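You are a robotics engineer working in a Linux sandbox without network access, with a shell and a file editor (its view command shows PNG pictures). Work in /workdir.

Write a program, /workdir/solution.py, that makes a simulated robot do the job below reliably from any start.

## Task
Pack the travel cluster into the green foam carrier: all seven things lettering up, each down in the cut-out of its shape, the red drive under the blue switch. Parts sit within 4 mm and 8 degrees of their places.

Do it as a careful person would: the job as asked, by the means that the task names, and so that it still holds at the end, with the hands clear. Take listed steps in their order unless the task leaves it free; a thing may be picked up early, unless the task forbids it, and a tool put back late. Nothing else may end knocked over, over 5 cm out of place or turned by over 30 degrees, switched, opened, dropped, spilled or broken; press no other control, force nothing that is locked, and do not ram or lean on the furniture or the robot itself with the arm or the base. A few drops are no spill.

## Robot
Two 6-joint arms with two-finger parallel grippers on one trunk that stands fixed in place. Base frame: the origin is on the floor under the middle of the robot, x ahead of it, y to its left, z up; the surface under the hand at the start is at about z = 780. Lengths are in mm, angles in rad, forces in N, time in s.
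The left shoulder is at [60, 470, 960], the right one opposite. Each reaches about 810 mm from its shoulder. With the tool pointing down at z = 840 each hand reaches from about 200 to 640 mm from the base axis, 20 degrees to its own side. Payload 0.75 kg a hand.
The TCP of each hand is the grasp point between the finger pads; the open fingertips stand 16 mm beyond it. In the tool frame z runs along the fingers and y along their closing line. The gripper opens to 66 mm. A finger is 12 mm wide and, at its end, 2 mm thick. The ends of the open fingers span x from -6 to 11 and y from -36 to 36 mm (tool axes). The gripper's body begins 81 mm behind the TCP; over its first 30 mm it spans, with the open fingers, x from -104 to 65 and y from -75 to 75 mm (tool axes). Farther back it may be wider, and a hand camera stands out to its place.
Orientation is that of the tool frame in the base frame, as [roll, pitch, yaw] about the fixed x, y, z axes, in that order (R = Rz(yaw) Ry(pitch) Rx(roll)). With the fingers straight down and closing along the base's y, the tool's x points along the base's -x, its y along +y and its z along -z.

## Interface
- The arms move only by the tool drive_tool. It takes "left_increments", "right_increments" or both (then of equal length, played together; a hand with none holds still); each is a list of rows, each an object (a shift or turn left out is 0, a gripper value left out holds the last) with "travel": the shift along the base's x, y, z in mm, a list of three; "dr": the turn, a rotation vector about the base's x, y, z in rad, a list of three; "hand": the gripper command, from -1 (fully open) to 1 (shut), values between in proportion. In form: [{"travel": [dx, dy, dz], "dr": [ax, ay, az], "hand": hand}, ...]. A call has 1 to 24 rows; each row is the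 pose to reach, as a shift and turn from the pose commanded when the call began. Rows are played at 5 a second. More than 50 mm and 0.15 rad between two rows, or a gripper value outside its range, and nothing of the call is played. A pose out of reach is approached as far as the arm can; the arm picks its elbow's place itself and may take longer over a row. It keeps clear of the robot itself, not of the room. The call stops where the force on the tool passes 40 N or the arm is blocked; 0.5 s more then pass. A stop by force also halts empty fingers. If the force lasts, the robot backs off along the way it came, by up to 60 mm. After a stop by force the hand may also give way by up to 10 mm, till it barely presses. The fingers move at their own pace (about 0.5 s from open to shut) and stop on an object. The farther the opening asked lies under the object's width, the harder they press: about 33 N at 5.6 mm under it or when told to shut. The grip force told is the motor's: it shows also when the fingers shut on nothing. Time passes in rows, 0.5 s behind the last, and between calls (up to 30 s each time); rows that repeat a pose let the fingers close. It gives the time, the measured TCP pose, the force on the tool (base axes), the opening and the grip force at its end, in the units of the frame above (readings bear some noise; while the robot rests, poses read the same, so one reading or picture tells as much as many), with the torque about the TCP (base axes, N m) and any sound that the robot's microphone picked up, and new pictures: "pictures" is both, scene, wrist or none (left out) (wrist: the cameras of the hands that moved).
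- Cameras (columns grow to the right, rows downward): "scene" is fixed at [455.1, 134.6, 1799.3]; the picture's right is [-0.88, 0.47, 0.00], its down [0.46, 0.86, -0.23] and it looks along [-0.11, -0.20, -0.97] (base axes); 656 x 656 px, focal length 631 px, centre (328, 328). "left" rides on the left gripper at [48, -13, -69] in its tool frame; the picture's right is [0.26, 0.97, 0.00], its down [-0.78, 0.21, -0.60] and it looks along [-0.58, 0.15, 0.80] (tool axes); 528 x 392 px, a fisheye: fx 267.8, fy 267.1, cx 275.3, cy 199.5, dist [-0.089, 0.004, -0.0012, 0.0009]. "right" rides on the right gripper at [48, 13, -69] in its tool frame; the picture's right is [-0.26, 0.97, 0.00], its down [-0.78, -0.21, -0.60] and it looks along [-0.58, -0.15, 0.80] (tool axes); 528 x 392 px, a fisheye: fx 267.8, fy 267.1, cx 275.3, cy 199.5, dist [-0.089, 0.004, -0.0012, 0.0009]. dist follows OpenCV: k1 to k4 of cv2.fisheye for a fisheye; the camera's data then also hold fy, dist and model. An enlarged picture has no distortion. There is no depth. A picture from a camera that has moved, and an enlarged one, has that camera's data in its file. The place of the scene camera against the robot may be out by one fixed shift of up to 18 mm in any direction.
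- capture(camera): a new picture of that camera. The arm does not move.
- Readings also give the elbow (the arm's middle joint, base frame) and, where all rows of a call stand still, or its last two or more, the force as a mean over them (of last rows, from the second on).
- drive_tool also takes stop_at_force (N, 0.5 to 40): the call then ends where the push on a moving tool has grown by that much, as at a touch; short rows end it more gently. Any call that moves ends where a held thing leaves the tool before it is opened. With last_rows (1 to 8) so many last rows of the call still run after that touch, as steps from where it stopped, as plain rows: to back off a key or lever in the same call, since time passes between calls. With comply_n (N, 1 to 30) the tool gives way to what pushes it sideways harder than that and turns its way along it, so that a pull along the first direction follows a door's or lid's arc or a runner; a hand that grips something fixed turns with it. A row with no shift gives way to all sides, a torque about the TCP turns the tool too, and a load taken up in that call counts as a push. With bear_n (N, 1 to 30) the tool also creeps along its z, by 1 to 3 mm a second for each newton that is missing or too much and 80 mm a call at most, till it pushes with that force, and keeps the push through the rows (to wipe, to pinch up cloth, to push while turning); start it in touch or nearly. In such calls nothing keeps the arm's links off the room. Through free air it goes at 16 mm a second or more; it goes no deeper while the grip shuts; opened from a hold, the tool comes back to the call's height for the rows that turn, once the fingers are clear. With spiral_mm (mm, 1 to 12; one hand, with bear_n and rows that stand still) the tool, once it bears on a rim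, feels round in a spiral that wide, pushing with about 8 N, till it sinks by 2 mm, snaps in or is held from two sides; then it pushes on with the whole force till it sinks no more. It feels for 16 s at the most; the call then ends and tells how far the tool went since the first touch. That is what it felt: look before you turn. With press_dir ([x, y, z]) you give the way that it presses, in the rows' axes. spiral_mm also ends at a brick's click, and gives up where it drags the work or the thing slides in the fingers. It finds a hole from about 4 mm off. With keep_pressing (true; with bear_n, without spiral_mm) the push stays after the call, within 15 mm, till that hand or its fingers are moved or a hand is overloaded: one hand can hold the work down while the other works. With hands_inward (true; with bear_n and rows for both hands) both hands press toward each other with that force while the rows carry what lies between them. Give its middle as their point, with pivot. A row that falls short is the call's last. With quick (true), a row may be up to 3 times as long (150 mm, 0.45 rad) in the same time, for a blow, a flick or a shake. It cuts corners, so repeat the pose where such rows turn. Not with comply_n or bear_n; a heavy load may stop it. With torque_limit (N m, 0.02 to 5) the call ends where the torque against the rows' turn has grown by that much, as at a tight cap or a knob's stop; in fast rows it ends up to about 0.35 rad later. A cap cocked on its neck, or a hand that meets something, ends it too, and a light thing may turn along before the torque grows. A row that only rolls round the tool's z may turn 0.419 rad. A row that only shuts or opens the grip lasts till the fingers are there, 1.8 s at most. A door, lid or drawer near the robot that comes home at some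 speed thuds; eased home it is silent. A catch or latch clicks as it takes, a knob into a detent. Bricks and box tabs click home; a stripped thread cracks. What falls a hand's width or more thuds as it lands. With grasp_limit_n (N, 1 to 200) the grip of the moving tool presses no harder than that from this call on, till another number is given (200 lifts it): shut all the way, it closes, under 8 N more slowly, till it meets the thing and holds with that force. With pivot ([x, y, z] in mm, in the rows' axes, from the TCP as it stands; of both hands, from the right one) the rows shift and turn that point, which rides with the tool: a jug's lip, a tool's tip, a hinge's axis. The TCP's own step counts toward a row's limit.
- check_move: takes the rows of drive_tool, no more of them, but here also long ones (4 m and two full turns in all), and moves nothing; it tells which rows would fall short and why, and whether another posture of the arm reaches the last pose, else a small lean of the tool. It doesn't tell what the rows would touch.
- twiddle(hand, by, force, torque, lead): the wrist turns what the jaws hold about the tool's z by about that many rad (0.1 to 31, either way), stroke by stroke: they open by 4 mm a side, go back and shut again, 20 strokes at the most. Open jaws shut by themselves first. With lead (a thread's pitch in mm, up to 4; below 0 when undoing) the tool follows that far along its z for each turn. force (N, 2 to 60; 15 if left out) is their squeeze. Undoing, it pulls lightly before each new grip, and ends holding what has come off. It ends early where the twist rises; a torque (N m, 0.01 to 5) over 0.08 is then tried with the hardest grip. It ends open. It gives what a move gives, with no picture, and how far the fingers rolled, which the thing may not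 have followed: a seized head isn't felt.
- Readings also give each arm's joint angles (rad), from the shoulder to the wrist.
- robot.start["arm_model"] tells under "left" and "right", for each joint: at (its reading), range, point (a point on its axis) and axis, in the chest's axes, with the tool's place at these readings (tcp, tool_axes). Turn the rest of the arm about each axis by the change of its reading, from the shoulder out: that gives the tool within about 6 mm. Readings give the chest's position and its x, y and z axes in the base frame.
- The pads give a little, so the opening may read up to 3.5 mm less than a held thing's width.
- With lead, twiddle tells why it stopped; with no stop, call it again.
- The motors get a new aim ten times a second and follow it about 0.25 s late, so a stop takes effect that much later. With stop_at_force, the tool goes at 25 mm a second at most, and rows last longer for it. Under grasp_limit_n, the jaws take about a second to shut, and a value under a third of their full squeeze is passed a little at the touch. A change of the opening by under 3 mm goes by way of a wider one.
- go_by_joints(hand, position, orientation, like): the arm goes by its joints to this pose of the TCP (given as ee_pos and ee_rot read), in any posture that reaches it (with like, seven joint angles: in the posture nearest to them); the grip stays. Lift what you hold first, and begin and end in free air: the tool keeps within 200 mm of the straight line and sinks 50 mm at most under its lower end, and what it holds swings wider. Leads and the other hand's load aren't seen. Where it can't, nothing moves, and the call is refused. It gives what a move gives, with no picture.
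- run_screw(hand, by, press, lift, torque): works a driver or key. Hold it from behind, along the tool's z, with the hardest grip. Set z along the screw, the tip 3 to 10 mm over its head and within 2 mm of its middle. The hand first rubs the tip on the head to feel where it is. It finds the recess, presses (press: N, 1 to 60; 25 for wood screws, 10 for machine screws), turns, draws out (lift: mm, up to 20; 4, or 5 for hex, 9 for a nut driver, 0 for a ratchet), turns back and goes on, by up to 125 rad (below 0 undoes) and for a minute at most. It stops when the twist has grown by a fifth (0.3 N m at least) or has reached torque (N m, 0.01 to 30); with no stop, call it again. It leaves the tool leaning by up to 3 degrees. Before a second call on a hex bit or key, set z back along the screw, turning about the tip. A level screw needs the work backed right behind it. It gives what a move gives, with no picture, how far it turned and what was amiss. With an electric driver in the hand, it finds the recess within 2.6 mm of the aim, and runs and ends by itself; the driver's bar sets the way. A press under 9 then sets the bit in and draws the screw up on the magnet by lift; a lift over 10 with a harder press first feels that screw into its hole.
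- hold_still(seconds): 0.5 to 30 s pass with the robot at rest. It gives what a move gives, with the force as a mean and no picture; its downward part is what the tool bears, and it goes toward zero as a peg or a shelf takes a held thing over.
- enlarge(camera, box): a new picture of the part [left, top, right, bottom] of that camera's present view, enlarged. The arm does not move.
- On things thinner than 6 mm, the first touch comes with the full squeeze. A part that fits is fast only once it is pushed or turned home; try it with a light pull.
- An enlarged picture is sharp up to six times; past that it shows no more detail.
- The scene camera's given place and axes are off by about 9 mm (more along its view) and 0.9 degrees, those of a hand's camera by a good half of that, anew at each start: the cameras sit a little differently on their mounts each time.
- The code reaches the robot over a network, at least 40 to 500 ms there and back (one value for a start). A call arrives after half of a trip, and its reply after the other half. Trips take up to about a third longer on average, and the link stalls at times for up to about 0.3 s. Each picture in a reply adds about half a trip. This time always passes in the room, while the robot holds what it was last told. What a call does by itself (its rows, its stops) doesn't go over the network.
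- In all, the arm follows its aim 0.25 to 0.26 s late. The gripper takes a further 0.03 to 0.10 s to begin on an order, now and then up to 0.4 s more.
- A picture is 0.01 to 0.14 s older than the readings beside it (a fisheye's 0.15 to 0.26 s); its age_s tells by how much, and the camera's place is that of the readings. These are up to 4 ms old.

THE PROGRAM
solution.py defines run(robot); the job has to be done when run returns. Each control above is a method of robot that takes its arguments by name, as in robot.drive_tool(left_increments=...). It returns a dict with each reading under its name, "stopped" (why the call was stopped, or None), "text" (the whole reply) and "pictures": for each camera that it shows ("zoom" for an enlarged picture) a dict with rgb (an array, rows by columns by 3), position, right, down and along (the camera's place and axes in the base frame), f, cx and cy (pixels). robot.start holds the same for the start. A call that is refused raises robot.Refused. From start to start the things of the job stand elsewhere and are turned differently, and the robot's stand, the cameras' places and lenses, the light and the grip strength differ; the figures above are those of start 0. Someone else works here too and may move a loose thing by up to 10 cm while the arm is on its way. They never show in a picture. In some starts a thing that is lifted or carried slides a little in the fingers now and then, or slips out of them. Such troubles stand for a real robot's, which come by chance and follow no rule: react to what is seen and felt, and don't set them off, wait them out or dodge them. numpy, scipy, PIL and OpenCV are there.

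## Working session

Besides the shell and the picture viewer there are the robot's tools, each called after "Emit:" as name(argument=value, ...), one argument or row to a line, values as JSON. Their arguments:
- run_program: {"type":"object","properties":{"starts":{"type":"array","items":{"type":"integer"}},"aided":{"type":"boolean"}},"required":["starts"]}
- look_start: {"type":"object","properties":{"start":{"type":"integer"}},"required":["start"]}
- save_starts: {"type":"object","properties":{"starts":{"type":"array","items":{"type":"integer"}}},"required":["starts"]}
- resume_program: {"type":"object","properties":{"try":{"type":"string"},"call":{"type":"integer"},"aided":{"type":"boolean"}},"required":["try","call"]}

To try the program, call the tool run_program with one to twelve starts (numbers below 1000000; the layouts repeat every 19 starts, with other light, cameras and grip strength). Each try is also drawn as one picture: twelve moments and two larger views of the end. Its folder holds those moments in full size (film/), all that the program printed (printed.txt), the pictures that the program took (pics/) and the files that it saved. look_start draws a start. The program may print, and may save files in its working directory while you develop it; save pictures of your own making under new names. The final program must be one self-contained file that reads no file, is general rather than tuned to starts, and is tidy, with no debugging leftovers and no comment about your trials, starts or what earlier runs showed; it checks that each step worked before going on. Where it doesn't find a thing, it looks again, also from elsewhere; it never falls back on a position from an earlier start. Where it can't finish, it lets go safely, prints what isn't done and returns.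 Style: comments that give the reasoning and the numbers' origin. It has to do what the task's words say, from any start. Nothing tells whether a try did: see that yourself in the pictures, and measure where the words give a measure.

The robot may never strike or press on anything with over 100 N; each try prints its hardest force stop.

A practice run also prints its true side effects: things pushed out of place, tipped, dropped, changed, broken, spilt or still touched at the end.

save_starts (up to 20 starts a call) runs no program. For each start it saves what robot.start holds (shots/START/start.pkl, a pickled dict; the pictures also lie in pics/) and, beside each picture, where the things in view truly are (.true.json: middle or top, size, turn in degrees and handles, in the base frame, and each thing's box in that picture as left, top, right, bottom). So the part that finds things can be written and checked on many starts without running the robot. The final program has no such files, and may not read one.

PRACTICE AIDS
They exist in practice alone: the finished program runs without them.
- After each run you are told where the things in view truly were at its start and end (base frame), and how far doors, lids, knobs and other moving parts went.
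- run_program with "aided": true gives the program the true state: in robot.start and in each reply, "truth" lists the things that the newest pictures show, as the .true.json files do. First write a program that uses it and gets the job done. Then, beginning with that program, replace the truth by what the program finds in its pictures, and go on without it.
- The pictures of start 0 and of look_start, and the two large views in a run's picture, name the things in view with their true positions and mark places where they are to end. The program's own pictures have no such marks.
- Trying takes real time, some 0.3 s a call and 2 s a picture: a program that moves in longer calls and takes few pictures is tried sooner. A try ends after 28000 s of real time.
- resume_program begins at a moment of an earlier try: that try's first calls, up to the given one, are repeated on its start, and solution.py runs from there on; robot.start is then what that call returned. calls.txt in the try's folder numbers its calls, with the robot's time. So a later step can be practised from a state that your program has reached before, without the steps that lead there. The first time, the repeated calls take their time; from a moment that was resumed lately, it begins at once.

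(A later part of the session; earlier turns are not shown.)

```bash
cd /workdir/dev; cat parts/60_plan.py
```

```text
# ---------------------------------------------------------------- choosing the next step
# Much of the carrier and some things lie beyond the reach of an upright hand. So a hand may lean,
# a thing may be set down for the other hand, and the carrier may be drawn nearer. Each way has a
# cost that stands for its risk; a step that costs NEVER or more cannot be made.

NEVER = 100.0
SET_DOWN_COST, DRAG_COST, RETURN_COST = 6.0, 6.0, 3.0
LEANS = np.array([0, -10, 10, -20, -26, -33]) * DEG
LEAN_COSTS = (LEANS / (12 * DEG)) ** 2
STEEPEST = 37 * DEG     # at this lean the housing is only 22 mm higher than the fingertips
CLUTTER_TOP = TABLE + 25

Piece = namedtuple("Piece", "kind pose")
Grip = namedtuple("Grip", "arm tool opening width name")     # tool: in the frame of what is taken
Carry = namedtuple("Carry", "piece grip pocket spot")        # into the pocket, or else to the spot
Turn = namedtuple("Turn", "piece grip spot")                 # by a quarter, and down on the spot
Drag = namedtuple("Drag", "piece grip goal")                 # of the piece, or else of the carrier
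Option = namedtuple("Option", "cost step later in_way")      # for a piece and its pocket

CHEST = Piece(Kind("chest", None, (380, 1300, 100), 2), level(0, 0, TABLE))     # the robot lets no hand in there


class Layout:
    """What lies where, as far as it is known."""

    def __init__(self):
        self.carrier, self.home, self.loose, self.packed = None, None, [], []
        self.edges, self.far_side = np.zeros((0, 3)), np.zeros((0, 3))     # lines, as find_table gives them
        self.clutter = np.zeros((0, 3))     # points of the table that other things cover

    def note_start(self):
        """Cables are too thin to be told from the grain, so the work stays within 55 mm behind the things."""
        sides = ConvexHull(np.vstack([apply(at, footprint(kind))[:, :2] for kind, at in self.pieces()])).equations
        self.home, self.far_side = self.carrier, sides[sides[:, 0] > 0.3] - [0, 0, 55]

    def overhang(self, points):
        """How far each set of points (..., n, 3) reaches beyond the part of the table that is used."""
        return beyond(points, np.vstack([self.edges, self.far_side])).max(-1)

    def astray(self, carriers):
        """How far carrier pose(s) are from where it stood, as a share of 5 cm or of 30 degrees."""
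        return np.hypot(norm(carriers[..., :2, 3] - self.home[:2, 3]) / 50,
                        wrap(yaw_of(carriers) - yaw_of(self.home)) / (30 * DEG))

    def packed_pieces(self, carrier, but=None):
        return [Piece(pocket.kind, carrier @ pocket.floor) for pocket in self.packed if pocket is not but]

    def loose_but(self, piece):
        return [other for other in self.loose if other is not piece]

    def pieces(self, but=None, carrier=None):
        carrier = self.carrier if carrier is None else carrier
        return self.loose_but(but) + self.packed_pieces(carrier) + [carrier_piece(carrier)]

    def neighbours(self, piece):
        """What a hand has to keep off as it takes a piece. On the carrier the fingertips stop at the foam."""
        return self.pieces(but=piece)[:-1 if self.on_carrier(piece.pose) else None]

    def on_carrier(self, at):
        return gap_to(at[None, :3, 3] * [1, 1, 0], *carrier_piece(self.carrier)) < 0

    def clutter_gap(self, points):
        beside = cKDTree(self.clutter[:, :2]).query(points[..., :2], distance_upper_bound=99)[0]
        return np.maximum(beside, points[..., 2] - CLUTTER_TOP).min(-1)


def carrier_piece(at):
    return Piece(CARRIER, raised(at, -CARRIER.height))


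def reach_cost(arm, tools, spare=14):
    """Some reach is kept for what the scene camera errs, also 60 mm higher, on the way there."""
    slack = arm.slack(raised(tools, 60))
    return np.maximum(35 - slack, 0) / 8 + (slack < spare) * (NEVER + (spare - slack) / 4)


def room_cost(points, pieces):
    """A hand wants 12 mm to its neighbours, about what a pose from the scene camera may be off."""
    gap = np.min([gap_to(points, *piece) for piece in pieces] + [np.full(points.shape[:-2], 99)], 0)
    return np.maximum(12 - gap, 0) / 1.5 + (gap < 2) * NEVER


def keeps_off(gaps, least):
    """Whether each way, given by its gaps from first to last, keeps a gap or at least its first one."""
    return gaps.min(-1) >= np.minimum(least, gaps[..., 0] - 2)


class Planner:
    """Weighs the ways to go on from the layout as it is. It moves nothing."""

    def __init__(self, arms, layout):
        self.arms, self.layout = arms, layout
        self.setbacks = Counter()     # failures by a grip's name; each makes that grip dearer
        self.set_downs = Counter()    # by kind
        self.drags_in_row = 0         # each doubles the cost of the next, so that they cannot go on for ever

    def hand_room_cost(self, tools, opening, pieces):
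        """A shadow may pass for clutter, so clutter alone forbids no grip."""
        points = apply(tools, hand_points(opening))
        return room_cost(points, [*pieces, CHEST]) + 2 * np.maximum(12 - self.layout.clutter_gap(points), 0)

    def grip_costs(self, kind, poses, pieces=None):
        """The costs of holding a thing at these poses, by [pose, arm, lean, like turn]."""
        tools = poses[:, None, None] @ kind.like_turns @ np.array([grip_on(kind, lean) for lean in LEANS])[:, None]
        costs = np.stack([reach_cost(arm, tools) for arm in self.arms], 1)
        if pieces is not None:
            some, room = costs.min(1) < NEVER, np.zeros(tools.shape[:3])
            room[some] = self.hand_room_cost(tools[some], opening_for(kind.width), pieces)
            costs += room[:, None]
        return costs

    def lean_costs(self, kind):
        return LEAN_COSTS + [[5 * self.setbacks[kind, arm.side, lean] for lean in range(len(LEANS))]
                             for arm in self.arms]

    def pick_costs(self, piece, pieces=None):
        """By [arm, lean, like turn]; with no pieces to keep off, by reach alone."""
        return self.grip_costs(piece.kind, piece.pose[None], pieces)[0] + self.lean_costs(piece.kind)[..., None]

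    def place_costs(self, pocket, carriers):
        too_steep = hook_tilts(pocket.kind)[0] - LEANS > STEEPEST
        return self.grip_costs(pocket.kind, carriers @ pocket.rim).min(-1) + 10 * NEVER * too_steep

    def grip(self, kind, costs):
        """The cheapest grip of costs by [arm, lean, like turn]."""
        arm, lean, like = np.unravel_index(np.argmin(costs), costs.shape)
        return Grip(self.arms[arm], kind.like_turns[like] @ grip_on(kind, LEANS[lean]),
                    opening_for(kind.width), kind.width, (kind, self.arms[arm].side, lean))

    def handles(self):
        """(cost, grip) for dragging: on the outer wall beside an empty cut-out, or on a packed thing."""
        layout, holds = self.layout, []
        for pocket in POCKETS[1:]:
            if pocket in layout.packed:
                holds += [(raised(pocket.floor @ like, pocket.kind.height), pocket.kind.width, pocket)
                          for like in pocket.kind.like_turns if not pocket.kind.round]     # that one would spin
                continue
            middle, half = pocket.rim[:2, 3], np.abs(pocket.rim[:2, :2]) @ pocket.size / 2
            for axis, way in itertools.product((0, 1), (-1, 1)):
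                wall = CARRIER.size[axis] / 2 - way * middle[axis] - half[axis]
                if wall < 42:
                    place = middle + np.eye(2)[axis] * way * (half[axis] + wall / 2)
                    place[0] += 30 * (pocket is SWITCH_POCKET)     # beside the notch
                    holds += [(level(*place, 0, (axis + like) * np.pi / 2), wall, pocket) for like in (1, 3)]
        for (top, width, pocket), lean in itertools.product(holds, LEANS):
            tool = top @ pinch(0, 8, 0, lean)
            others = [piece for piece in layout.packed_pieces(layout.carrier, but=pocket) if piece.kind is not DRIVE]
            cost = (lean / (17 * DEG)) ** 2 + (pocket in layout.packed) + self.hand_room_cost(
                layout.carrier @ tool, opening_for(width), others + layout.loose)
            for arm in self.arms:
                grip = Grip(arm, tool, opening_for(width), width, (pocket, arm.side))
                whole = cost + reach_cost(arm, layout.carrier @ tool) + 5 * self.setbacks[grip.name]
                if whole < NEVER:
                    yield whole, grip

    def twist_costs(self, grip, shifts, halfway):
        """The costs of the torque that a grip has to pass on for these shifts of the carrier.

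        Friction acts at the carrier's corners. As a lever of the whole friction force, the fingers
        bear 190 mm (measured) with an empty carrier, and 9 mm less for each thing in it."""
        corner = norm(CARRIER.size[:2]) / 2
        lever = halfway[:, :2, :2] @ apply(grip.tool, PAD)[:2]
        torque = corner ** 2 * shifts[:, 2] - lever[:, 0] * shifts[:, 1] + lever[:, 1] * shifts[:, 0]
        share = np.abs(torque) / (norm(shifts * [1, 1, corner]) + 1) / (190 - 9 * len(self.layout.packed))
        return 3 * share ** 4 + NEVER * (share > 1.1)

    def drags(self, shifts, spare=14):
        """For shifts (x, y, yaw) of the carrier: its ways as seven poses each, their costs and grips."""
        layout = self.layout
        steps = shifts[:, None] * np.linspace(0, 1, 7)[:, None]
        ways = pose(about(2, yaw_of(layout.carrier) + steps[..., 2]), layout.carrier[:3, 3] + steps * [1, 1, 0])
        costs, grips = np.full(len(ways), np.inf), np.full(len(ways), None)
        # The carrier trails the hand by up to 10 mm and 4 degrees, hence the 25 mm.
        free = keeps_off(gap_to(layout.clutter, CARRIER, ways), 25)
        # Once a corner hangs over the table's edge, the carrier sags and catches there.
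        free &= keeps_off(-layout.overhang(apply(ways, rounded_ring(*CARRIER.size[:2], 0, 0)[::5])), 15)
        for cost, grip in sorted(self.handles(), key=lambda handle: handle[0]):
            new = cost + self.twist_costs(grip, shifts, ways[:, 3])
            some = free & (new < np.minimum(costs, NEVER))
            tools = ways[some, ::2] @ grip.tool
            new[some] += reach_cost(grip.arm, tools[:, 1:], spare).max(1)
            new[some] += NEVER * grip.arm.rolls_round(tools[:, 0], tools[:, -1])
            for better in np.flatnonzero(some & (new < np.minimum(costs, NEVER))):
                costs[better], grips[better] = new[better], grip
        return ways, costs, grips

    @staticmethod
    def passes(ways, pieces):
        """Which ways of the carrier keep off these pieces."""
        return np.all([keeps_off(gap_to(apply(at, footprint(kind)), CARRIER, ways), 30) for kind, at in pieces]
                      + [np.ones(len(ways))], 0)

    def spots(self, kind, pieces):
        """Poses for a thing on the table, 20 mm clear of the pieces and the clutter."""
        layout = self.layout
        yaws = np.arange(0, kind.period - 0.01, np.pi / 8)
        points = grid((450, 0), 560, 16, TABLE).reshape(-1, 3)
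        points = points[layout.overhang(points[:, None]) < -25]
        poses = pose(about(2, np.repeat(yaws, len(points))), np.tile(points, (len(yaws), 1)))
        for piece in reversed(pieces):
            poses = poses[gap_to(apply(poses, footprint(kind)), *piece) > 20]
        outlines = apply(poses, footprint(kind))
        return poses[(layout.overhang(outlines) < -12) & (layout.clutter_gap(outlines) > 20)]

    def relay(self, piece, places, way=()):
        """(cost, step) of setting a thing down where a hand can go on with it, off the carrier's way."""
        kind, picks = piece.kind, self.pick_costs(piece, self.layout.neighbours(piece))
        pieces = self.layout.pieces(but=piece) + [carrier_piece(at) for at in way]
        spots = self.spots(kind, pieces)
        if len(way):
            spots = spots[keeps_off(gap_to(apply(spots, footprint(kind))[:, None], CARRIER, way), 38)]
        if not len(spots):
            return np.inf, None
        for near in (None, pieces):     # first by reach alone, then the best of those with the hand's room
            holds = self.grip_costs(kind, spots, near).min(-1)
            costs = ((holds + picks.min(-1)).min((1, 2)) + (holds + places + self.lean_costs(kind)).min((1, 2))
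                     + norm(spots[:, :2, 3] - piece.pose[:2, 3]) / 200)
            order = np.argsort(costs)[:120]
            spots, holds, costs = spots[order], holds[order], costs[order]
        return (costs[0] + SET_DOWN_COST * (1 + self.set_downs[kind] / 2),
                Carry(piece, self.grip(kind, picks + holds[0][..., None]), None, spots[0]))

    def pull(self, piece, others):
        """The step that slides a thing among others to where it can be lifted, or None."""
        (kind, at), best = piece, (NEVER, None)
        costs, tools, openings = (np.array(part) for part in zip(*slanted_grips(kind)))
        tools = kind.like_turns[:, None] @ tools
        for arm in self.arms:
            back = np.arctan2(*(arm.chain.shoulder - at[:3, 3])[1::-1])
            shifts = np.array([about(2, back + aside * DEG)[:, 0] * length
                               for aside in range(-75, 76, 15) for length in (40, 60, 80, 100, 120)])
            ways = np.array([[shifted(at, shift * share) for share in np.linspace(0, 1, 5)] for shift in shifts])
            outlines = apply(ways, footprint(kind))
            gaps = np.min([gap_to(outlines, *other) for other in others] + [self.layout.clutter_gap(outlines)], 0)
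            ends = (self.grip_costs(kind, ways[:, -1], others).min(-1) + LEAN_COSTS).min((1, 2)) + norm(shifts) / 30
            ends += NEVER * ~(keeps_off(gaps, 15) & keeps_off(-self.layout.overhang(outlines), 20))
            starts = costs + reach_cost(arm, at @ tools)
            for like, number in list(zip(*np.unravel_index(np.argsort(starts, None), starts.shape)))[:40]:
                grip = Grip(arm, tools[like, number], openings[number], kind.width, (kind, arm.side, like, number))
                hands = ways[:, ::2] @ grip.tool
                sums = (costs[number] + ends + 5 * self.setbacks[grip.name] + reach_cost(arm, hands).max(1)
                        + self.hand_room_cost(hands, grip.opening, others).max(1))
                if sums.min() < best[0]:
                    best = sums.min(), Drag(piece, grip, ways[sums.argmin(), -1])
        return best[1]

    def set_free(self, piece, ways, costs, grips):
        """For a thing that no hand can lift: a pull, or else the drag that makes room for one, or None."""
        layout = self.layout
        step = self.pull(piece, layout.pieces(but=piece))
        wanted = step or self.pull(piece, layout.loose_but(piece))
        if step or not wanted:
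            return step
        hand = apply(piece.pose @ wanted.grip.tool, hand_points(wanted.grip.opening))
        costs = np.where(self.passes(ways, layout.loose), costs - gap_to(hand, CARRIER, ways[:, -1]) / 2, np.inf)
        for way in np.argsort(costs)[:8]:
            if way and costs[way] < NEVER and self.pull(piece, layout.pieces(piece, ways[way, -1])):
                return Drag(None, grips[way], ways[way, -1])
        return None

    def low_costs(self, arm, tools, opening, pieces):
        """The costs of tool poses for a hand that may lean far, so that its whole length needs room."""
        costs = reach_cost(arm, tools) + reach_cost(arm, backed(tools, 75))
        for back in (0, 40, 80):
            costs[costs < NEVER] += self.hand_room_cost(backed(tools[costs < NEVER], back), opening, pieces)
        return costs

    def right(self, piece):
        """For a thing that is not lettering up: a quarter turn, or a move to where one can be made."""
        (kind, at), layout, best = piece, self.layout, (NEVER, None)
        opening, others = opening_for(kind.width), layout.pieces(but=piece)
        for new, tools in ((kind.next, [turning_grip(kind)]), (kind, [grip_on(kind, lean) for lean in LEANS[::3]])):
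            spots = (self.spots(new, others)[::5, None] @ new.like_turns).reshape(-1, 4, 4)
            if new is new.flat:
                onward = (self.grip_costs(new, spots).min(-1) + LEAN_COSTS).min((1, 2))
            else:     # a further move may come between, but a round thing on its rim cannot be held from above
                onward = np.min([self.low_costs(arm, spots @ turning_grip(new), opening_for(new.width), others)
                                 for arm in self.arms], 0)
                onward = onward + 2 * SET_DOWN_COST if new is kind else np.minimum(onward, NEVER if kind.round else 20)
            onward += norm(spots[:, :2, 3] - at[:2, 3]) / 100
            for arm, (number, tool) in itertools.product(self.arms, enumerate(tools)):
                name = (kind, arm.side, new is kind, number)
                picks = self.low_costs(arm, at @ kind.like_turns @ tool, opening, layout.neighbours(piece))
                if picks.min() < NEVER and len(spots):
                    ends = spots @ (tool if new is kind else inverse(kind.next_pose) @ tool)
                    costs = picks.min() + self.low_costs(arm, ends, opening, others) + onward + 5 * self.setbacks[name]
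                    grip = Grip(arm, kind.like_turns[picks.argmin()] @ tool, opening, kind.width, name)
                    spot = spots[costs.argmin()]
                    if costs.min() < best[0]:
                        best = costs.min(), Carry(piece, grip, None, spot) if new is kind else Turn(piece, grip, spot)
        return best[1]

    def option(self, piece, pocket, ways, shared):
        """How a piece gets into a pocket now, and what it would cost after each way of the carrier."""
        kind, places = piece.kind, self.place_costs(pocket, ways[:, -1])
        costs = self.pick_costs(piece, self.layout.neighbours(piece)) + places[0][..., None]
        cost, step = costs.min(), Carry(piece, self.grip(kind, costs), pocket, None)
        if cost > SET_DOWN_COST:
            cost, step = min((cost, step), self.relay(piece, places[0]), key=lambda pair: pair[0])
        picks = self.pick_costs(piece).min(-1)
        legs = picks.min(1)[:, None] + (places + self.lean_costs(kind)).min(2)[:, None]    # [way, arm, next arm]
        relayed = (legs + (1 - np.eye(2)) * np.where(shared, 3, NEVER)[:, None, None]).min((1, 2)) + SET_DOWN_COST
        in_way = ~self.passes(ways, [piece]) & ~self.layout.on_carrier(piece.pose)
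        later = np.where(in_way, relayed + 1, np.minimum((picks + places).min((1, 2)), relayed))
        if self.pick_costs(piece, self.layout.loose_but(piece)).min() < NEVER:
            later[0] = cost     # else it waits for a loose neighbour to go, which no drag helps with
        return Option(cost, step, later, in_way)

    def ready_piece(self, piece):
        """The step that a piece needs before it can be packed at all, or None."""
        kind = piece.kind
        step = None if kind is kind.flat else self.right(piece)
        if not step and kind.height == kind.flat.height and self.pick_costs(piece).min() >= NEVER:
            step = self.pull(piece, self.layout.pieces(but=piece))
        return step

    def carrier_ways(self):
        """The drags worth weighing, 20 mm and 15 degrees apart, as `drags` gives them. The first is to stay."""
        layout, marks = self.layout, np.arange(-160, 161, 20)
        shifts = np.array(sorted(itertools.product(marks[:11], marks, np.arange(-45, 46, 15) * DEG), key=norm))
        ways, costs, grips = self.drags(shifts)
        costs += DRAG_COST * 2 ** self.drags_in_row + norm(shifts * [1, 1, 120]) / 25
        costs += RETURN_COST * (layout.astray(ways[:, -1]) > 0.8)
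        costs[~self.passes(ways, [piece for piece in layout.loose if piece.kind is not piece.kind.flat])] = np.inf
        costs[0] = 0
        return [values[np.isfinite(costs)] for values in (ways, costs, grips)]

    def plans(self, ways, way_costs):
        """Plans that pack some things, drag once and pack the rest, the cheapest first.

        Each is (cost, number of the way, option by pocket, by pocket and way whether it comes first)."""
        layout, plans = self.layout, []
        # A thing can change hands only where the carrier leaves room in the reach of both.
        shared = self.spots(NODE, [])
        shared = shared[self.grip_costs(NODE, shared)[:, :, :4].min((2, 3)).max(1) < NEVER][::3]
        shared = gap_to(apply(shared, footprint(NODE)[::3]), CARRIER, ways[:, -1:]).max(1, initial=0) > 25
        options = {(number, pocket): self.option(piece, pocket, ways, shared)
                   for number, piece in enumerate(layout.loose) for pocket in POCKETS
                   if pocket.kind is piece.kind and pocket not in layout.packed}
        nodes = [pair for pair in options if pair[1].kind is NODE]     # they may go into either cut-out
        count = min(len({number for number, _ in nodes}), len({pocket for _, pocket in nodes}))
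        for some in itertools.combinations(nodes, count):
            if len(set(sum(some, ()))) < 2 * count:
                continue
            chosen = {pocket: option for (number, pocket), option in options.items()
                      if (number, pocket) in some or pocket.kind is not NODE}
            first = {pocket: one.cost < np.minimum(one.later + 1.5, NEVER) for pocket, one in chosen.items()}
            if SWITCH_POCKET in first and DRIVE_POCKET not in layout.packed:
                first[SWITCH_POCKET] &= first.get(DRIVE_POCKET, False)
            sums = way_costs + sum(np.where(first[pocket], one.cost, one.later) for pocket, one in chosen.items())
            plans += [(sums[way], way, chosen, first) for way in np.flatnonzero(sums <= sums[0])]
        return sorted(plans, key=lambda plan: plan[0])

    def next_step(self):
        """The first step of the cheapest plan that can be begun, or None. The switch waits for the drive."""
        layout = self.layout
        step = next(filter(None, map(self.ready_piece, layout.loose)), None)
        if step:
            return step
        ways, way_costs, grips = self.carrier_ways()
        for rank, (_, way, chosen, first) in enumerate(self.plans(ways, way_costs)):
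            ready = [option for pocket, option in chosen.items() if first[pocket][way]
                     and (pocket is not SWITCH_POCKET or DRIVE_POCKET in layout.packed)]
            if ready:
                return min(ready, key=lambda option: option.cost).step
            blockers = [(option.step.piece, pocket) for pocket, option in chosen.items() if option.in_way[way]]
            if way and not blockers:
                return Drag(None, grips[way], ways[way, -1])
            for piece, pocket in blockers if rank < 12 else []:
                places = np.minimum(self.place_costs(pocket, ways[way, -1:])[0], 20)     # a second drag may follow
                cost, step = self.relay(piece, places, ways[way])
                if cost < NEVER:
                    return step
        return next(filter(None, (self.set_free(piece, ways, way_costs, grips) for piece in layout.loose
                                  if self.pick_costs(piece, layout.neighbours(piece)).min() >= NEVER)), None)

    def way_home(self):
        """A drag that brings the carrier clearly nearer to where it stood, or None."""
        layout = self.layout
        whole = difference(layout.home, layout.carrier)[[0, 1, 5]]
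        asides = np.array(list(itertools.product(range(-60, 61, 20), repeat=2)))
        shifts = np.vstack([np.c_[whole[:2] * share + asides, np.full(len(asides), whole[2] * turned)]
                            for share in (1, 0.5) for turned in (1, 0.75, 0.5, 0.25, 0)])
        ways, costs, grips = self.drags(shifts, spare=0)     # it does no harm if this one ends short
        left = layout.astray(ways[:, -1])
        costs[~self.passes(ways, layout.loose) | (left > layout.astray(layout.carrier) - 0.15)] = np.inf
        best = np.argmin(costs + 15 * left)
        return Drag(None, grips[best], ways[best, -1]) if np.isfinite(costs[best]) else None
```

```bash
cd /workdir/dev; cat parts/40_arm.py
```

```text
# ---------------------------------------------------------------- the arms

JOINTS = [0, 1, 3, 4, 5, 6]      # the third of the seven readings is no joint on these arms
FULL_OPENING = 66.0
TRAVEL_HEIGHT = FOAM_TOP + 45    # packed things stand 11 mm proud, and long moves sag up to 17 mm
# A joint that breaks loose from its friction slips on by about twice this (rad), so smaller
# corrections are not worth making.
SLIP = np.array([1.0, 2.0, 2.0, 3.0, 3.0, 3.0]) * 1e-3


class Chain:
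    """The arm's kinematics: it swings, pitches at shoulder and elbow, and has a ball wrist.

    The lengths come from the model that the robot gives."""

    def __init__(self, model, chest):
        at, points = np.array(model["at"])[JOINTS], apply(chest, np.array(model["point"])[JOINTS])
        self.limits = np.array(model["range"])[JOINTS]
        self.sense = np.sign(model["axis"][0][2])     # the left arm counts swing and rolls clockwise
        self.shoulder = points[1]
        upper = (points[2] - points[1]) @ about(2, self.sense * at[0])
        self.crank = np.arctan2(upper[0], upper[2]) - at[1]
        self.upper, self.fore = norm(upper), norm(points[4] - points[2])
        self.hand = norm(apply(chest, model["tcp"]) - points[4])

    def forward(self, angles):
        swing, shoulder, elbow, twist, bend, roll = angles
        upper = about(2, self.sense * swing) @ about(1, shoulder + self.crank)
        fore = upper @ about(1, elbow - self.crank)
        hand = fore @ about(2, self.sense * twist) @ about(1, bend) @ about(2, self.sense * roll)
        return pose(hand, self.shoulder + (self.upper * upper + self.fore * fore + self.hand * hand)[:, 2])

    def wrist(self, m):
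        """The wrist's middle for tool pose(s) m, from the shoulder."""
        return m[..., :3, 3] - self.hand * m[..., :3, 2] - self.shoulder

    def bearing(self, m):
        wrist = self.wrist(m)
        return np.arctan2(wrist[..., 1], wrist[..., 0])

    def solve(self, m):
        """The joint angles for tool pose(s) m, elbow up; beyond reach, those of the stretched arm."""
        wrist, a, b = self.wrist(m), self.upper, self.fore
        span = np.clip(norm(wrist), 20, a + b - 1)
        upper = np.arctan2(norm(wrist[..., :2]), wrist[..., 2])
        upper = upper - np.arccos((a * a + span ** 2 - b * b) / (2 * a * span))
        elbow = np.arccos((span ** 2 - a * a - b * b) / (2 * a * b))
        hand = about(1, -upper - elbow) @ about(2, -self.bearing(m)) @ m[..., :3, :3]
        return np.stack([self.sense * self.bearing(m), upper - self.crank, elbow + self.crank,
                         self.sense * np.arctan2(hand[..., 1, 2], hand[..., 0, 2]),
                         np.arccos(np.clip(hand[..., 2, 2], -1, 1)),
                         self.sense * np.arctan2(hand[..., 2, 1], -hand[..., 2, 0])], -1)

    def slack(self, m):
        """How far pose(s) m are from the end of the arm's reach (mm; a joint's degree counts as 3).

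        The wrist also has to stay bent, or its two rolls would spin against each other."""
        angles = self.solve(m)
        room = np.minimum(angles - self.limits[:, 0], self.limits[:, 1] - angles).min(-1)
        room = np.minimum(room, angles[..., 4] - 10 * DEG)
        return np.minimum(self.upper + self.fore - 2 - norm(self.wrist(m)), 3 * room / DEG)

    def heading(self, m):
        """The way along the ground that the hand's camera faces, counted on through the roll's range."""
        rough = self.bearing(m) - self.sense * self.solve(m)[5]
        return rough + wrap(np.arctan2(-m[0, 1], m[1, 1]) - rough)

    def path(self, begin, end, step):
        """Joint angles from pose to pose, easing in and out, about `step` mm apart.

        The wrist goes straight, which keeps it in reach, and the hand turns about the vertical
        the way that its roll allows."""
        headings, wrists = [self.heading(m) for m in (begin, end)], [self.wrist(m) for m in (begin, end)]
        leans = [about(2, -heading) @ m[:3, :3] for heading, m in zip(headings, (begin, end))]
        spin, tilt = headings[1] - headings[0], turn_vector(leans[1] @ leans[0].T)
        count = max(norm(wrists[1] - wrists[0]) / step, (abs(spin) + norm(tilt)) / min(0.11, step / 100))
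        even = np.linspace(0, 1, int(count * 1.25) + 2)[1:]
        out = []
        for share in even - 0.04 * np.sin(2 * np.pi * even):
            rot = about(2, headings[0] + spin * share) @ turn(tilt * share) @ leans[0]
            wrist = self.shoulder + wrists[0] + (wrists[1] - wrists[0]) * share
            angles = self.solve(pose(rot, wrist + self.hand * rot[:, 2]))
            roll = self.sense * (self.sense * angles[0] - headings[0] - spin * share)
            angles[5] = roll + wrap(angles[5] - roll)
            out.append(np.clip(angles, self.limits[:, 0] + 0.01, self.limits[:, 1] - 0.01))
        return out

    def play(self, angles):
        """How far each joint's aim has to lead it before it moves (rad, measured with slow ramps).

        The shoulder's friction grows with the weight on it, so with the arm's stretch."""
        stretch = norm(self.wrist(self.forward(angles))[:2])
        return np.array([2.7, 2.0 + 0.027 * stretch, 5.0, 3.0, 3.0, 2.7]) * 1e-3


class Arm:
    """One arm. Its methods take and give true poses of the tool in the room."""

    def __init__(self, robot, side):
        self.robot, self.side = robot, side
        start = robot.start
        chest = pose(np.transpose(start["chest axes"]), start["chest position"])
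        self.chain = Chain(start["arm_model"][side], chest)
        self.lag = np.zeros(6)            # how far each joint's aim is ahead of the joint
        self.height_error = 0.0           # true height less read height
        self.turn_error = np.zeros(3)     # the same for the turn, in axes that swing with the arm
        self.wood, self.mount_share = None, 0.0
        self.read(start)
        self.mount = inverse(self.reading) @ camera_pose(start["pictures"][side])
        self.given_mount = self.mount
        self.load, self.held = None, None     # the kind of thing in the fingers, and its pose there
        self.held_width = 0.0
        self.travel_height = TRAVEL_HEIGHT
        self.mark, self.sure = 0.0, 0.0       # its lettering when that pose was fitted; the fit's quality
        self.view(start, empty=True)

    def read(self, reply):
        self.angles = np.array(reply[self.side + "_joint angles"])[JOINTS]
        self.reading = self.chain.forward(self.angles)
        self.opening = reply[self.side + "_grip_width"]

    def swing(self, m):
        return about(2, self.chain.bearing(m))

    def corrected(self, m, way):
        """From read pose(s) to true ones (way 1), or back (way -1)."""
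        error = self.swing(m) @ turn(way * self.turn_error) @ np.swapaxes(self.swing(m), -1, -2)
        return raised(pose(error @ m[..., :3, :3], m[..., :3, 3]), way * self.height_error)

    @property
    def pose(self):
        return self.corrected(self.reading, 1)

    def as_read(self, m):
        return self.corrected(m, -1)

    def slack(self, m):
        return self.chain.slack(self.as_read(m))

    def rolls_round(self, begin, end):
        """Whether the end of the roll's range lies between two near poses, so that it has to go the long way."""
        begin, end = (self.chain.solve(self.as_read(m))[..., 5] for m in (begin, end))
        return np.abs(end - begin) > np.pi

    def correct(self, seen, height, yaw=None):
        """Learn the tool's true lean and height from a level thing just seen; gives its true pose."""
        in_tool = inverse(self.pose) @ seen
        true = level(0, 0, height, yaw_of(seen) if yaw is None else yaw) @ inverse(in_tool)
        self.height_error = true[2, 3] - self.reading[2, 3]
        self.turn_error = self.swing(self.reading).T @ difference(true, self.reading)[3:]
        return self.pose @ in_tool

    def drive(self, aims, opening=None, **options):
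        """Send the joints' aims one after the other, as rows of drive_tool."""
        aim = self.angles + self.lag
        poses = [self.chain.forward(aim)]
        for aim in aims:
            last, new = poses[-1], self.chain.forward(aim)
            step = difference(new, last)
            count = int(max(norm(step[:3]) / 49, norm(step[3:]) / 0.147)) + 1    # a row's limits
            poses += [between(last, new, (i + 1) / count) for i in range(count)]
        hand = {} if opening is None else {"hand": float(np.clip(1 - 2 * opening / FULL_OPENING, -1, 1))}
        for first in range(0, len(poses) - 1, 24):
            steps = [difference(m, poses[first]) for m in poses[first + 1:first + 25]]
            rows = [{"travel": step[:3].tolist(), "dr": step[3:].tolist(), **hand} for step in steps]
            reply = self.robot.drive_tool(**{self.side + "_increments": rows}, **options)
            self.read(reply)
            if reply["stopped"]:
                self.lag = np.zeros(6)    # after a stop the robot aims at about where it stands
                raise Stopped(f"the {self.side} arm was stopped: {reply['stopped']}")
        self.lag = aim - self.angles
        return reply

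    def go(self, *targets, step=8.0, opening=None, touching=False, aloft=False):
        """Move straight through poses. Each joint's aim leads it by its play, in the way it moves."""
        path = [self.angles]
        for before, target in zip((self.pose, *targets), targets):
            if self.slack(target) < 0 or (self.rolls_round(before, target) and not aloft):
                raise Trouble(f"the {self.side} arm does not reach there")
            path += self.chain.path(self.chain.forward(path[-1]), self.as_read(target), step)
        lead, run, aims = np.clip(self.lag / self.chain.play(self.angles), -1, 1), np.zeros(6), []
        for before, angles in zip(path, path[1:]):
            lead = np.clip(lead + (angles - before) / SLIP, -1, 1)
            run = np.where(np.sign(run) * (angles - before) > -1e-4, run, 0) + angles - before
            aims.append(angles + lead * self.chain.play(angles))
        self.drive(aims, opening)
        if not touching:
            # In free air no joint trails its aim by more than its play, and one that has just slid
            # some way trails by just that. This keeps errors of the reckoning from adding up.
            play = self.chain.play(self.angles)
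            self.lag = np.where(np.abs(run) > 0.025, lead * play, np.clip(self.lag, -play, play))

    def travel(self, target, opening=None):
        """Go to a pose over everything. A load stays low, so that it doesn't fall far if it slips."""
        points = hand_points(self.opening)
        if self.load:
            points = np.vstack([points, apply(self.held, self.load.hull)])
        # The fingertips swing low while the hand changes its lean, so a large change is made in parts.
        parts = int(norm((self.pose - target)[2, :3]) / 0.5)
        path = self.chain.path(self.reading, self.as_read(target), 10) if parts else []
        way = [self.pose, *(self.corrected(self.chain.forward(path[len(path) * (part + 1) // (parts + 1)]), 1)
                            for part in range(parts)), target]
        over = [raised(m, max(0, self.travel_height - apply(m, points)[:, 2].min())) for m in way]
        self.go(*[m for m in over if self.slack(m) > 0], target, step=35, opening=opening, aloft=True)

    @property
    def holds(self):
        return self.load is not None and self.opening > self.held_width - 5     # the pads give up to 3.5 mm

    def park(self):
        """Beside the shoulder, where the scene camera sees past the arm."""
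        aside = hand_pose(self.chain.shoulder * [1, 1.1, 1] + [160, 0, 140], 0, 0)
        if norm(self.miss(aside)[:3]) > 40:
            self.travel(aside, FULL_OPENING)

    def miss(self, target):
        """What is left to go to a pose: the shift of the fingertips, and the turn."""
        tips = pose(np.eye(3), [0, 0, FINGERTIP])
        return difference(target @ tips, self.pose @ tips)

    def settle(self, target, tolerance, tries=4):
        """Step toward a pose till it is met within the tolerance (3 in mm, 3 in rad)."""
        for _ in range(tries):
            if (np.abs(self.miss(target)) < tolerance).all():
                break
            self.go(target, step=8.0)

    def haul(self, *targets):
        """Move through poses against friction, under which the soft joints trail by up to 45 mm."""
        self.go(*targets, step=9, touching=True)
        for _ in range(2):
            if norm(self.miss(targets[-1])[:2]) > 7:
                missing = wrap(self.chain.solve(self.as_read(targets[-1])) - self.angles)
                self.drive([self.angles + self.lag + missing * share for share in np.linspace(0, 1, 7)[1:]])
        self.go(self.pose)     # the pull ends before the fingers open

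    def grip(self, opening, **options):
        self.drive([self.angles + self.lag] * 2, opening, **options)

    def let_go(self, by):
        """Open just a little, as neighbours and foam are near, and draw back along the fingers."""
        self.load = None
        self.grip(min(self.opening + by, FULL_OPENING))
        back = backed(self.pose, 45)
        self.go(back if self.slack(back) > 0 else shifted(back, -20 * unit(self.chain.wrist(back))), step=12)

    def look(self, empty=False):
        """A picture of the hand camera. It is up to 0.26 s old, so the arm stands still first."""
        return self.view(self.drive([self.angles + self.lag], pictures="wrist"), empty)

    def view(self, reply, empty):
        """The reply's picture less the fingers. Empty fingers also show where the camera sits."""
        view = View(reply["pictures"][self.side], self.pose @ self.mount, self.wood)
        self.wood = view.wood
        if empty and self.mount_share < 0.9:
            tool, share, _ = fit_fingers(view, view.pose @ inverse(self.given_mount), self.opening)
            if share > max(0.6, self.mount_share):
                self.mount, self.mount_share = inverse(tool) @ view.pose, share
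                view.pose = self.pose @ self.mount
        return view.without([apply(self.pose, finger(part, side, self.opening))
                             for part in FINGER_PARTS for side in (-1, 1)])
```

```bash
cd /workdir/runs; grep -nE "^==|^!!|inserted False" 026_start98/log.txt; cat ../dev/harness.py
```

```text
22:== drag black charger [-26.2 -30.2   0. ] right lean -20 t=40 cpu=4 mem=183
30:!! a finger has met something on its way down
42:== drag black charger [-26.2 -30.2   0. ] right lean -20 t=82 cpu=8 mem=183
49:!! a finger has met something on its way down
61:== drag black charger [-26.2 -30.2   0. ] right lean -20 t=116 cpu=10 mem=183
68:!! a finger has met something on its way down
80:== drag black charger [-26.1 -30.3   0. ] right lean -20 t=150 cpu=13 mem=183
87:!! a finger has met something on its way down
99:== drag black charger [-26.1 -30.3   0. ] right lean -20 t=181 cpu=16 mem=183
106:!! a finger has met something on its way down
118:== drag black charger [-26.1 -30.3   0. ] right lean -20 t=214 cpu=19 mem=183
126:!! a finger has met something on its way down
138:== drag black charger [-33.  -22.5   0. ] right lean -20 t=243 cpu=22 mem=183
158:== pack white node from [329.1 227.5 780. ] left lean -0 t=278 cpu=25 mem=342
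164:!! the white node is no longer where it was
176:== pack yellow aerial from [ 372.8 -373.4  780. ] right lean -0 t=298 cpu=29 mem=342
216:== pack orange battery from [ 357.  -503.6  780. ] right lean -0 t=354 cpu=33 mem=342
259:== pack black charger from [ 553.2 -134.9  780. ] right lean 10 t=438 cpu=36 mem=342
302:== pack white node from [ 530.4 -297.3  780. ] right lean -20 t=502 cpu=40 mem=342
344:== drag carrier [ 0. 20.  0.] left lean -0 t=577 cpu=44 mem=365
360:== drag carrier [ 20. -40.   0.] left lean -0 t=610 cpu=46 mem=365
376:== pack red drive from [ 289.7 -173.2  780. ] right lean -10 t=647 cpu=48 mem=365
415:== drag carrier [-20.  40.   0.] left lean -0 t=722 cpu=51 mem=365
431:== pack blue switch from [500.3 220.5 780. ] left lean -26 t=761 cpu=53 mem=365
440:!! the left arm was stopped: stopped in row 24 (left hand): the held thing left the tool; the commanded pose is now the measured one
449:== drag carrier [  0. -20.   0.] left lean -0 t=801 cpu=55 mem=365
466:== drag carrier [  0. -20.   0.] left lean -0 t=840 cpu=58 mem=365
483:== pack blue switch from [289.1  47.9 780. ] right lean -10 t=873 cpu=60 mem=366
524:== pack white node from [266.1 156.1 780. ] left lean 10 t=936 cpu=63 mem=366
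575:!! All seven things are packed.


# ---- dev harness
import os, resource, pickle, time, sys, builtins
np.set_printoptions(precision=1, suppress=True, linewidth=220)
U6 = np.array([1, 1, 1, 57.3, 57.3, 57.3])
os.makedirs('dbg', exist_ok=True)
_log = open('log.txt', 'w'); _n = [0]; _last = [None, None]; _R = {}; _moves = []
def log(*a): builtins.print(*a, file=_log, flush=True)
def print(*a): builtins.print(*a); log('!!', *a)
def _canvas(view):
    if _last[0] is not view.rgb:
        _n[0] += 1; _last[:] = [view.rgb, view.rgb.copy(), []]
    return _last[1]
_fits = {}
_ft, _fc, _go, _bf, _drive = fit_thing, fit_carrier, Arm.go, best_fit, Arm.drive
def fit_thing(view, kind, at, doubt, sunk_to=-np.inf):
    r = _ft(view, kind, at, doubt, sunk_to); _fits[id(r)] = (r, view, kind, at, doubt, sunk_to); return r
def fit_carrier(view, at, doubt, packed=()):
    r = _fc(view, at, doubt, packed); _fits[id(r)] = (r, view, None, at, doubt, [POCKETS.index(p) for p in packed]); return r
def best_fit(fits):
    seen = []
    r = _bf(seen.append(f) or f for f in fits)
    if id(r) not in _fits: log('      no fit', len(seen)); return r
    _, view, kind, at, doubt, sunk = _fits[id(r)]; at0 = _fits.get(id(seen[0]), (0, 0, 0, at))[3]
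    im = _canvas(view)
    if kind: h = apply(r[0], kind.hull); h[:, 2] = np.maximum(h[:, 2], sunk); pts = along_edges(view.silhouette(h), 1.5)[0]
    else: pts = np.vstack([apply(r[0], FOAM_EDGES[0])] + [view.outline(apply(r[0] @ POCKETS[i].floor, POCKETS[i].kind.hull), r[0][2, 3])[0] for i in sunk if i])
    for x, y in np.round(view.project(pts)).astype(int):
        if 0 <= x < im.shape[1] and 0 <= y < im.shape[0]: im[y, x] = ((0, 255, 255) if kind else (255, 0, 255)) if view.clear[y, x] else (90, 90, 90)
    cv2.imwrite(f'dbg/{_n[0]:03d}.png', im[..., ::-1])
    _last[2].append((kind and kind.name + ('' if kind is kind.flat else str(kind.size)), at0, doubt, sunk, np.packbits(view.clear > 0), tuple(r)))
    pickle.dump(({k: v for k, v in view.__dict__.items() if k in ('pose', 'rgb', 'bend', 'focal', 'centre', 'wood')}, _last[2]), open(f'dbg/{_n[0]:03d}.pkl', 'wb'))
    log(f'      #{_n[0]} {"S" if view.bend is None else "W"} {kind.name + ("" if kind is kind.flat else str(kind.size)) if kind else "carrier"} at', r[0][:3, 3], f'yaw {yaw_of(r[0])/DEG:.1f} tilt {tilt_of(r[0])/DEG:.1f} moved', difference(inverse(at0) @ r[0], np.eye(4)) * U6, f'q {r[1]:.2f} {r[2]} n{len(seen)}')
    keep = _fits[id(r)]; _fits.clear(); _fits[id(r)] = keep
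    return r
def _go2(self, *t, **k):
    a0, l0 = self.angles, self.lag
    _go(self, *t, **k)
    _moves.append((self.side, a0, l0, self.chain.solve(self.as_read(t[-1])), self.angles, bool(k.get('touching')), bool(self.load), k.get('step', 35)))
    log(f'    go {self.side}', t[-1][:3, 3], 'miss', self.miss(t[-1]) * U6, f'open {self.opening}', 'T' if k.get('touching') else '')
Arm.go = _go2
def _wrap(cls, name, before=None, after=None):
    f = getattr(cls, name)
    def g(self, *a, **k):
        if before: before(self, *a, **k)
        r = f(self, *a, **k)
        if after: after(self, r, *a, **k)
        return r
    setattr(cls, name, g)
def _step(job, st):
    g = st.grip; lean = Rotation.from_matrix((g.tool @ np.diag([-1, 1, -1, 1]))[:3, :3]).as_euler('ZXY', degrees=True)
    if isinstance(st, Drag): d = f"drag {st.piece.kind.name if st.piece else 'carrier'} {difference(st.goal, st.piece.pose if st.piece else job.layout.carrier)[[0, 1, 5]] * U6[[0, 1, 5]]}"
    elif isinstance(st, Turn): d = f"turn {st.piece.kind.name} {st.piece.kind.size} from {st.piece.pose[:3, 3]} to {st.spot[:2, 3]} {yaw_of(st.spot) / DEG:.0f}"
    else: d = f"{'pack' if st.pocket else 'relay'} {st.piece.kind.name} from {st.piece.pose[:3, 3]}" + ('' if st.pocket else f' to {st.spot[:2, 3]}')
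    log(f'== {d} {g.arm.side} lean {-lean[2]:.0f} t={time.time() - _R["t"]:.0f} cpu={time.process_time():.0f} mem={resource.getrusage(0).ru_maxrss >> 10}')
_wrap(Job, 'attempt', _step, lambda *a: pickle.dump(_moves, open('moves.pkl', 'wb')))
def _ins(job, arm, pocket, rim, corner): _R['rim'] = rim; _R['corner'] = corner; log('  -- insert corner', corner)
_wrap(Job, 'insert', _ins, lambda job, r, *a: log('  -- inserted', r))
def _watch(job, r, arm, *a, **k):
    rel = inverse(_R['rim']) @ r; half = arm.load.size[:2] / 2; low = apply(rel, np.r_[_R['corner'] * half, 0])
    log('   rel', difference(rel, np.eye(4)) * U6, 'gap', half + CLEARANCE - _R['corner'] * low[:2], f'depth {-low[2]:.1f}', 'held', apply(arm.held, UP * arm.load.height), 'err', arm.turn_error / DEG, round(arm.height_error, 1))
_wrap(Job, 'watch', None, _watch)
def _surv(job, r):
    L = job.layout; log('  survey', 'carrier', L.carrier[:2, 3], round(yaw_of(L.carrier) / DEG, 1), [(p.kind.name.split()[1] + ('' if p.kind is p.kind.flat else str(p.kind.size)), *p.pose[:3, 3].round().tolist(), round(yaw_of(p.pose) / DEG)) for p in L.loose], 'clutter', len(L.clutter), 'packed', len(L.packed))
    if not _R.get('c'): _R['c'] = 1; pickle.dump((L.clutter, L.edges, job.scene_shift), open('clutter.pkl', 'wb'))
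_wrap(Job, 'survey', None, _surv)
_wrap(Job, 'calibrate', lambda job: _R.update(t=time.time()), lambda job, r: log('  shift', job.scene_shift, [(a.turn_error / DEG, round(a.height_error, 1), round(a.mount_share, 2)) for a in job.arms]))
```

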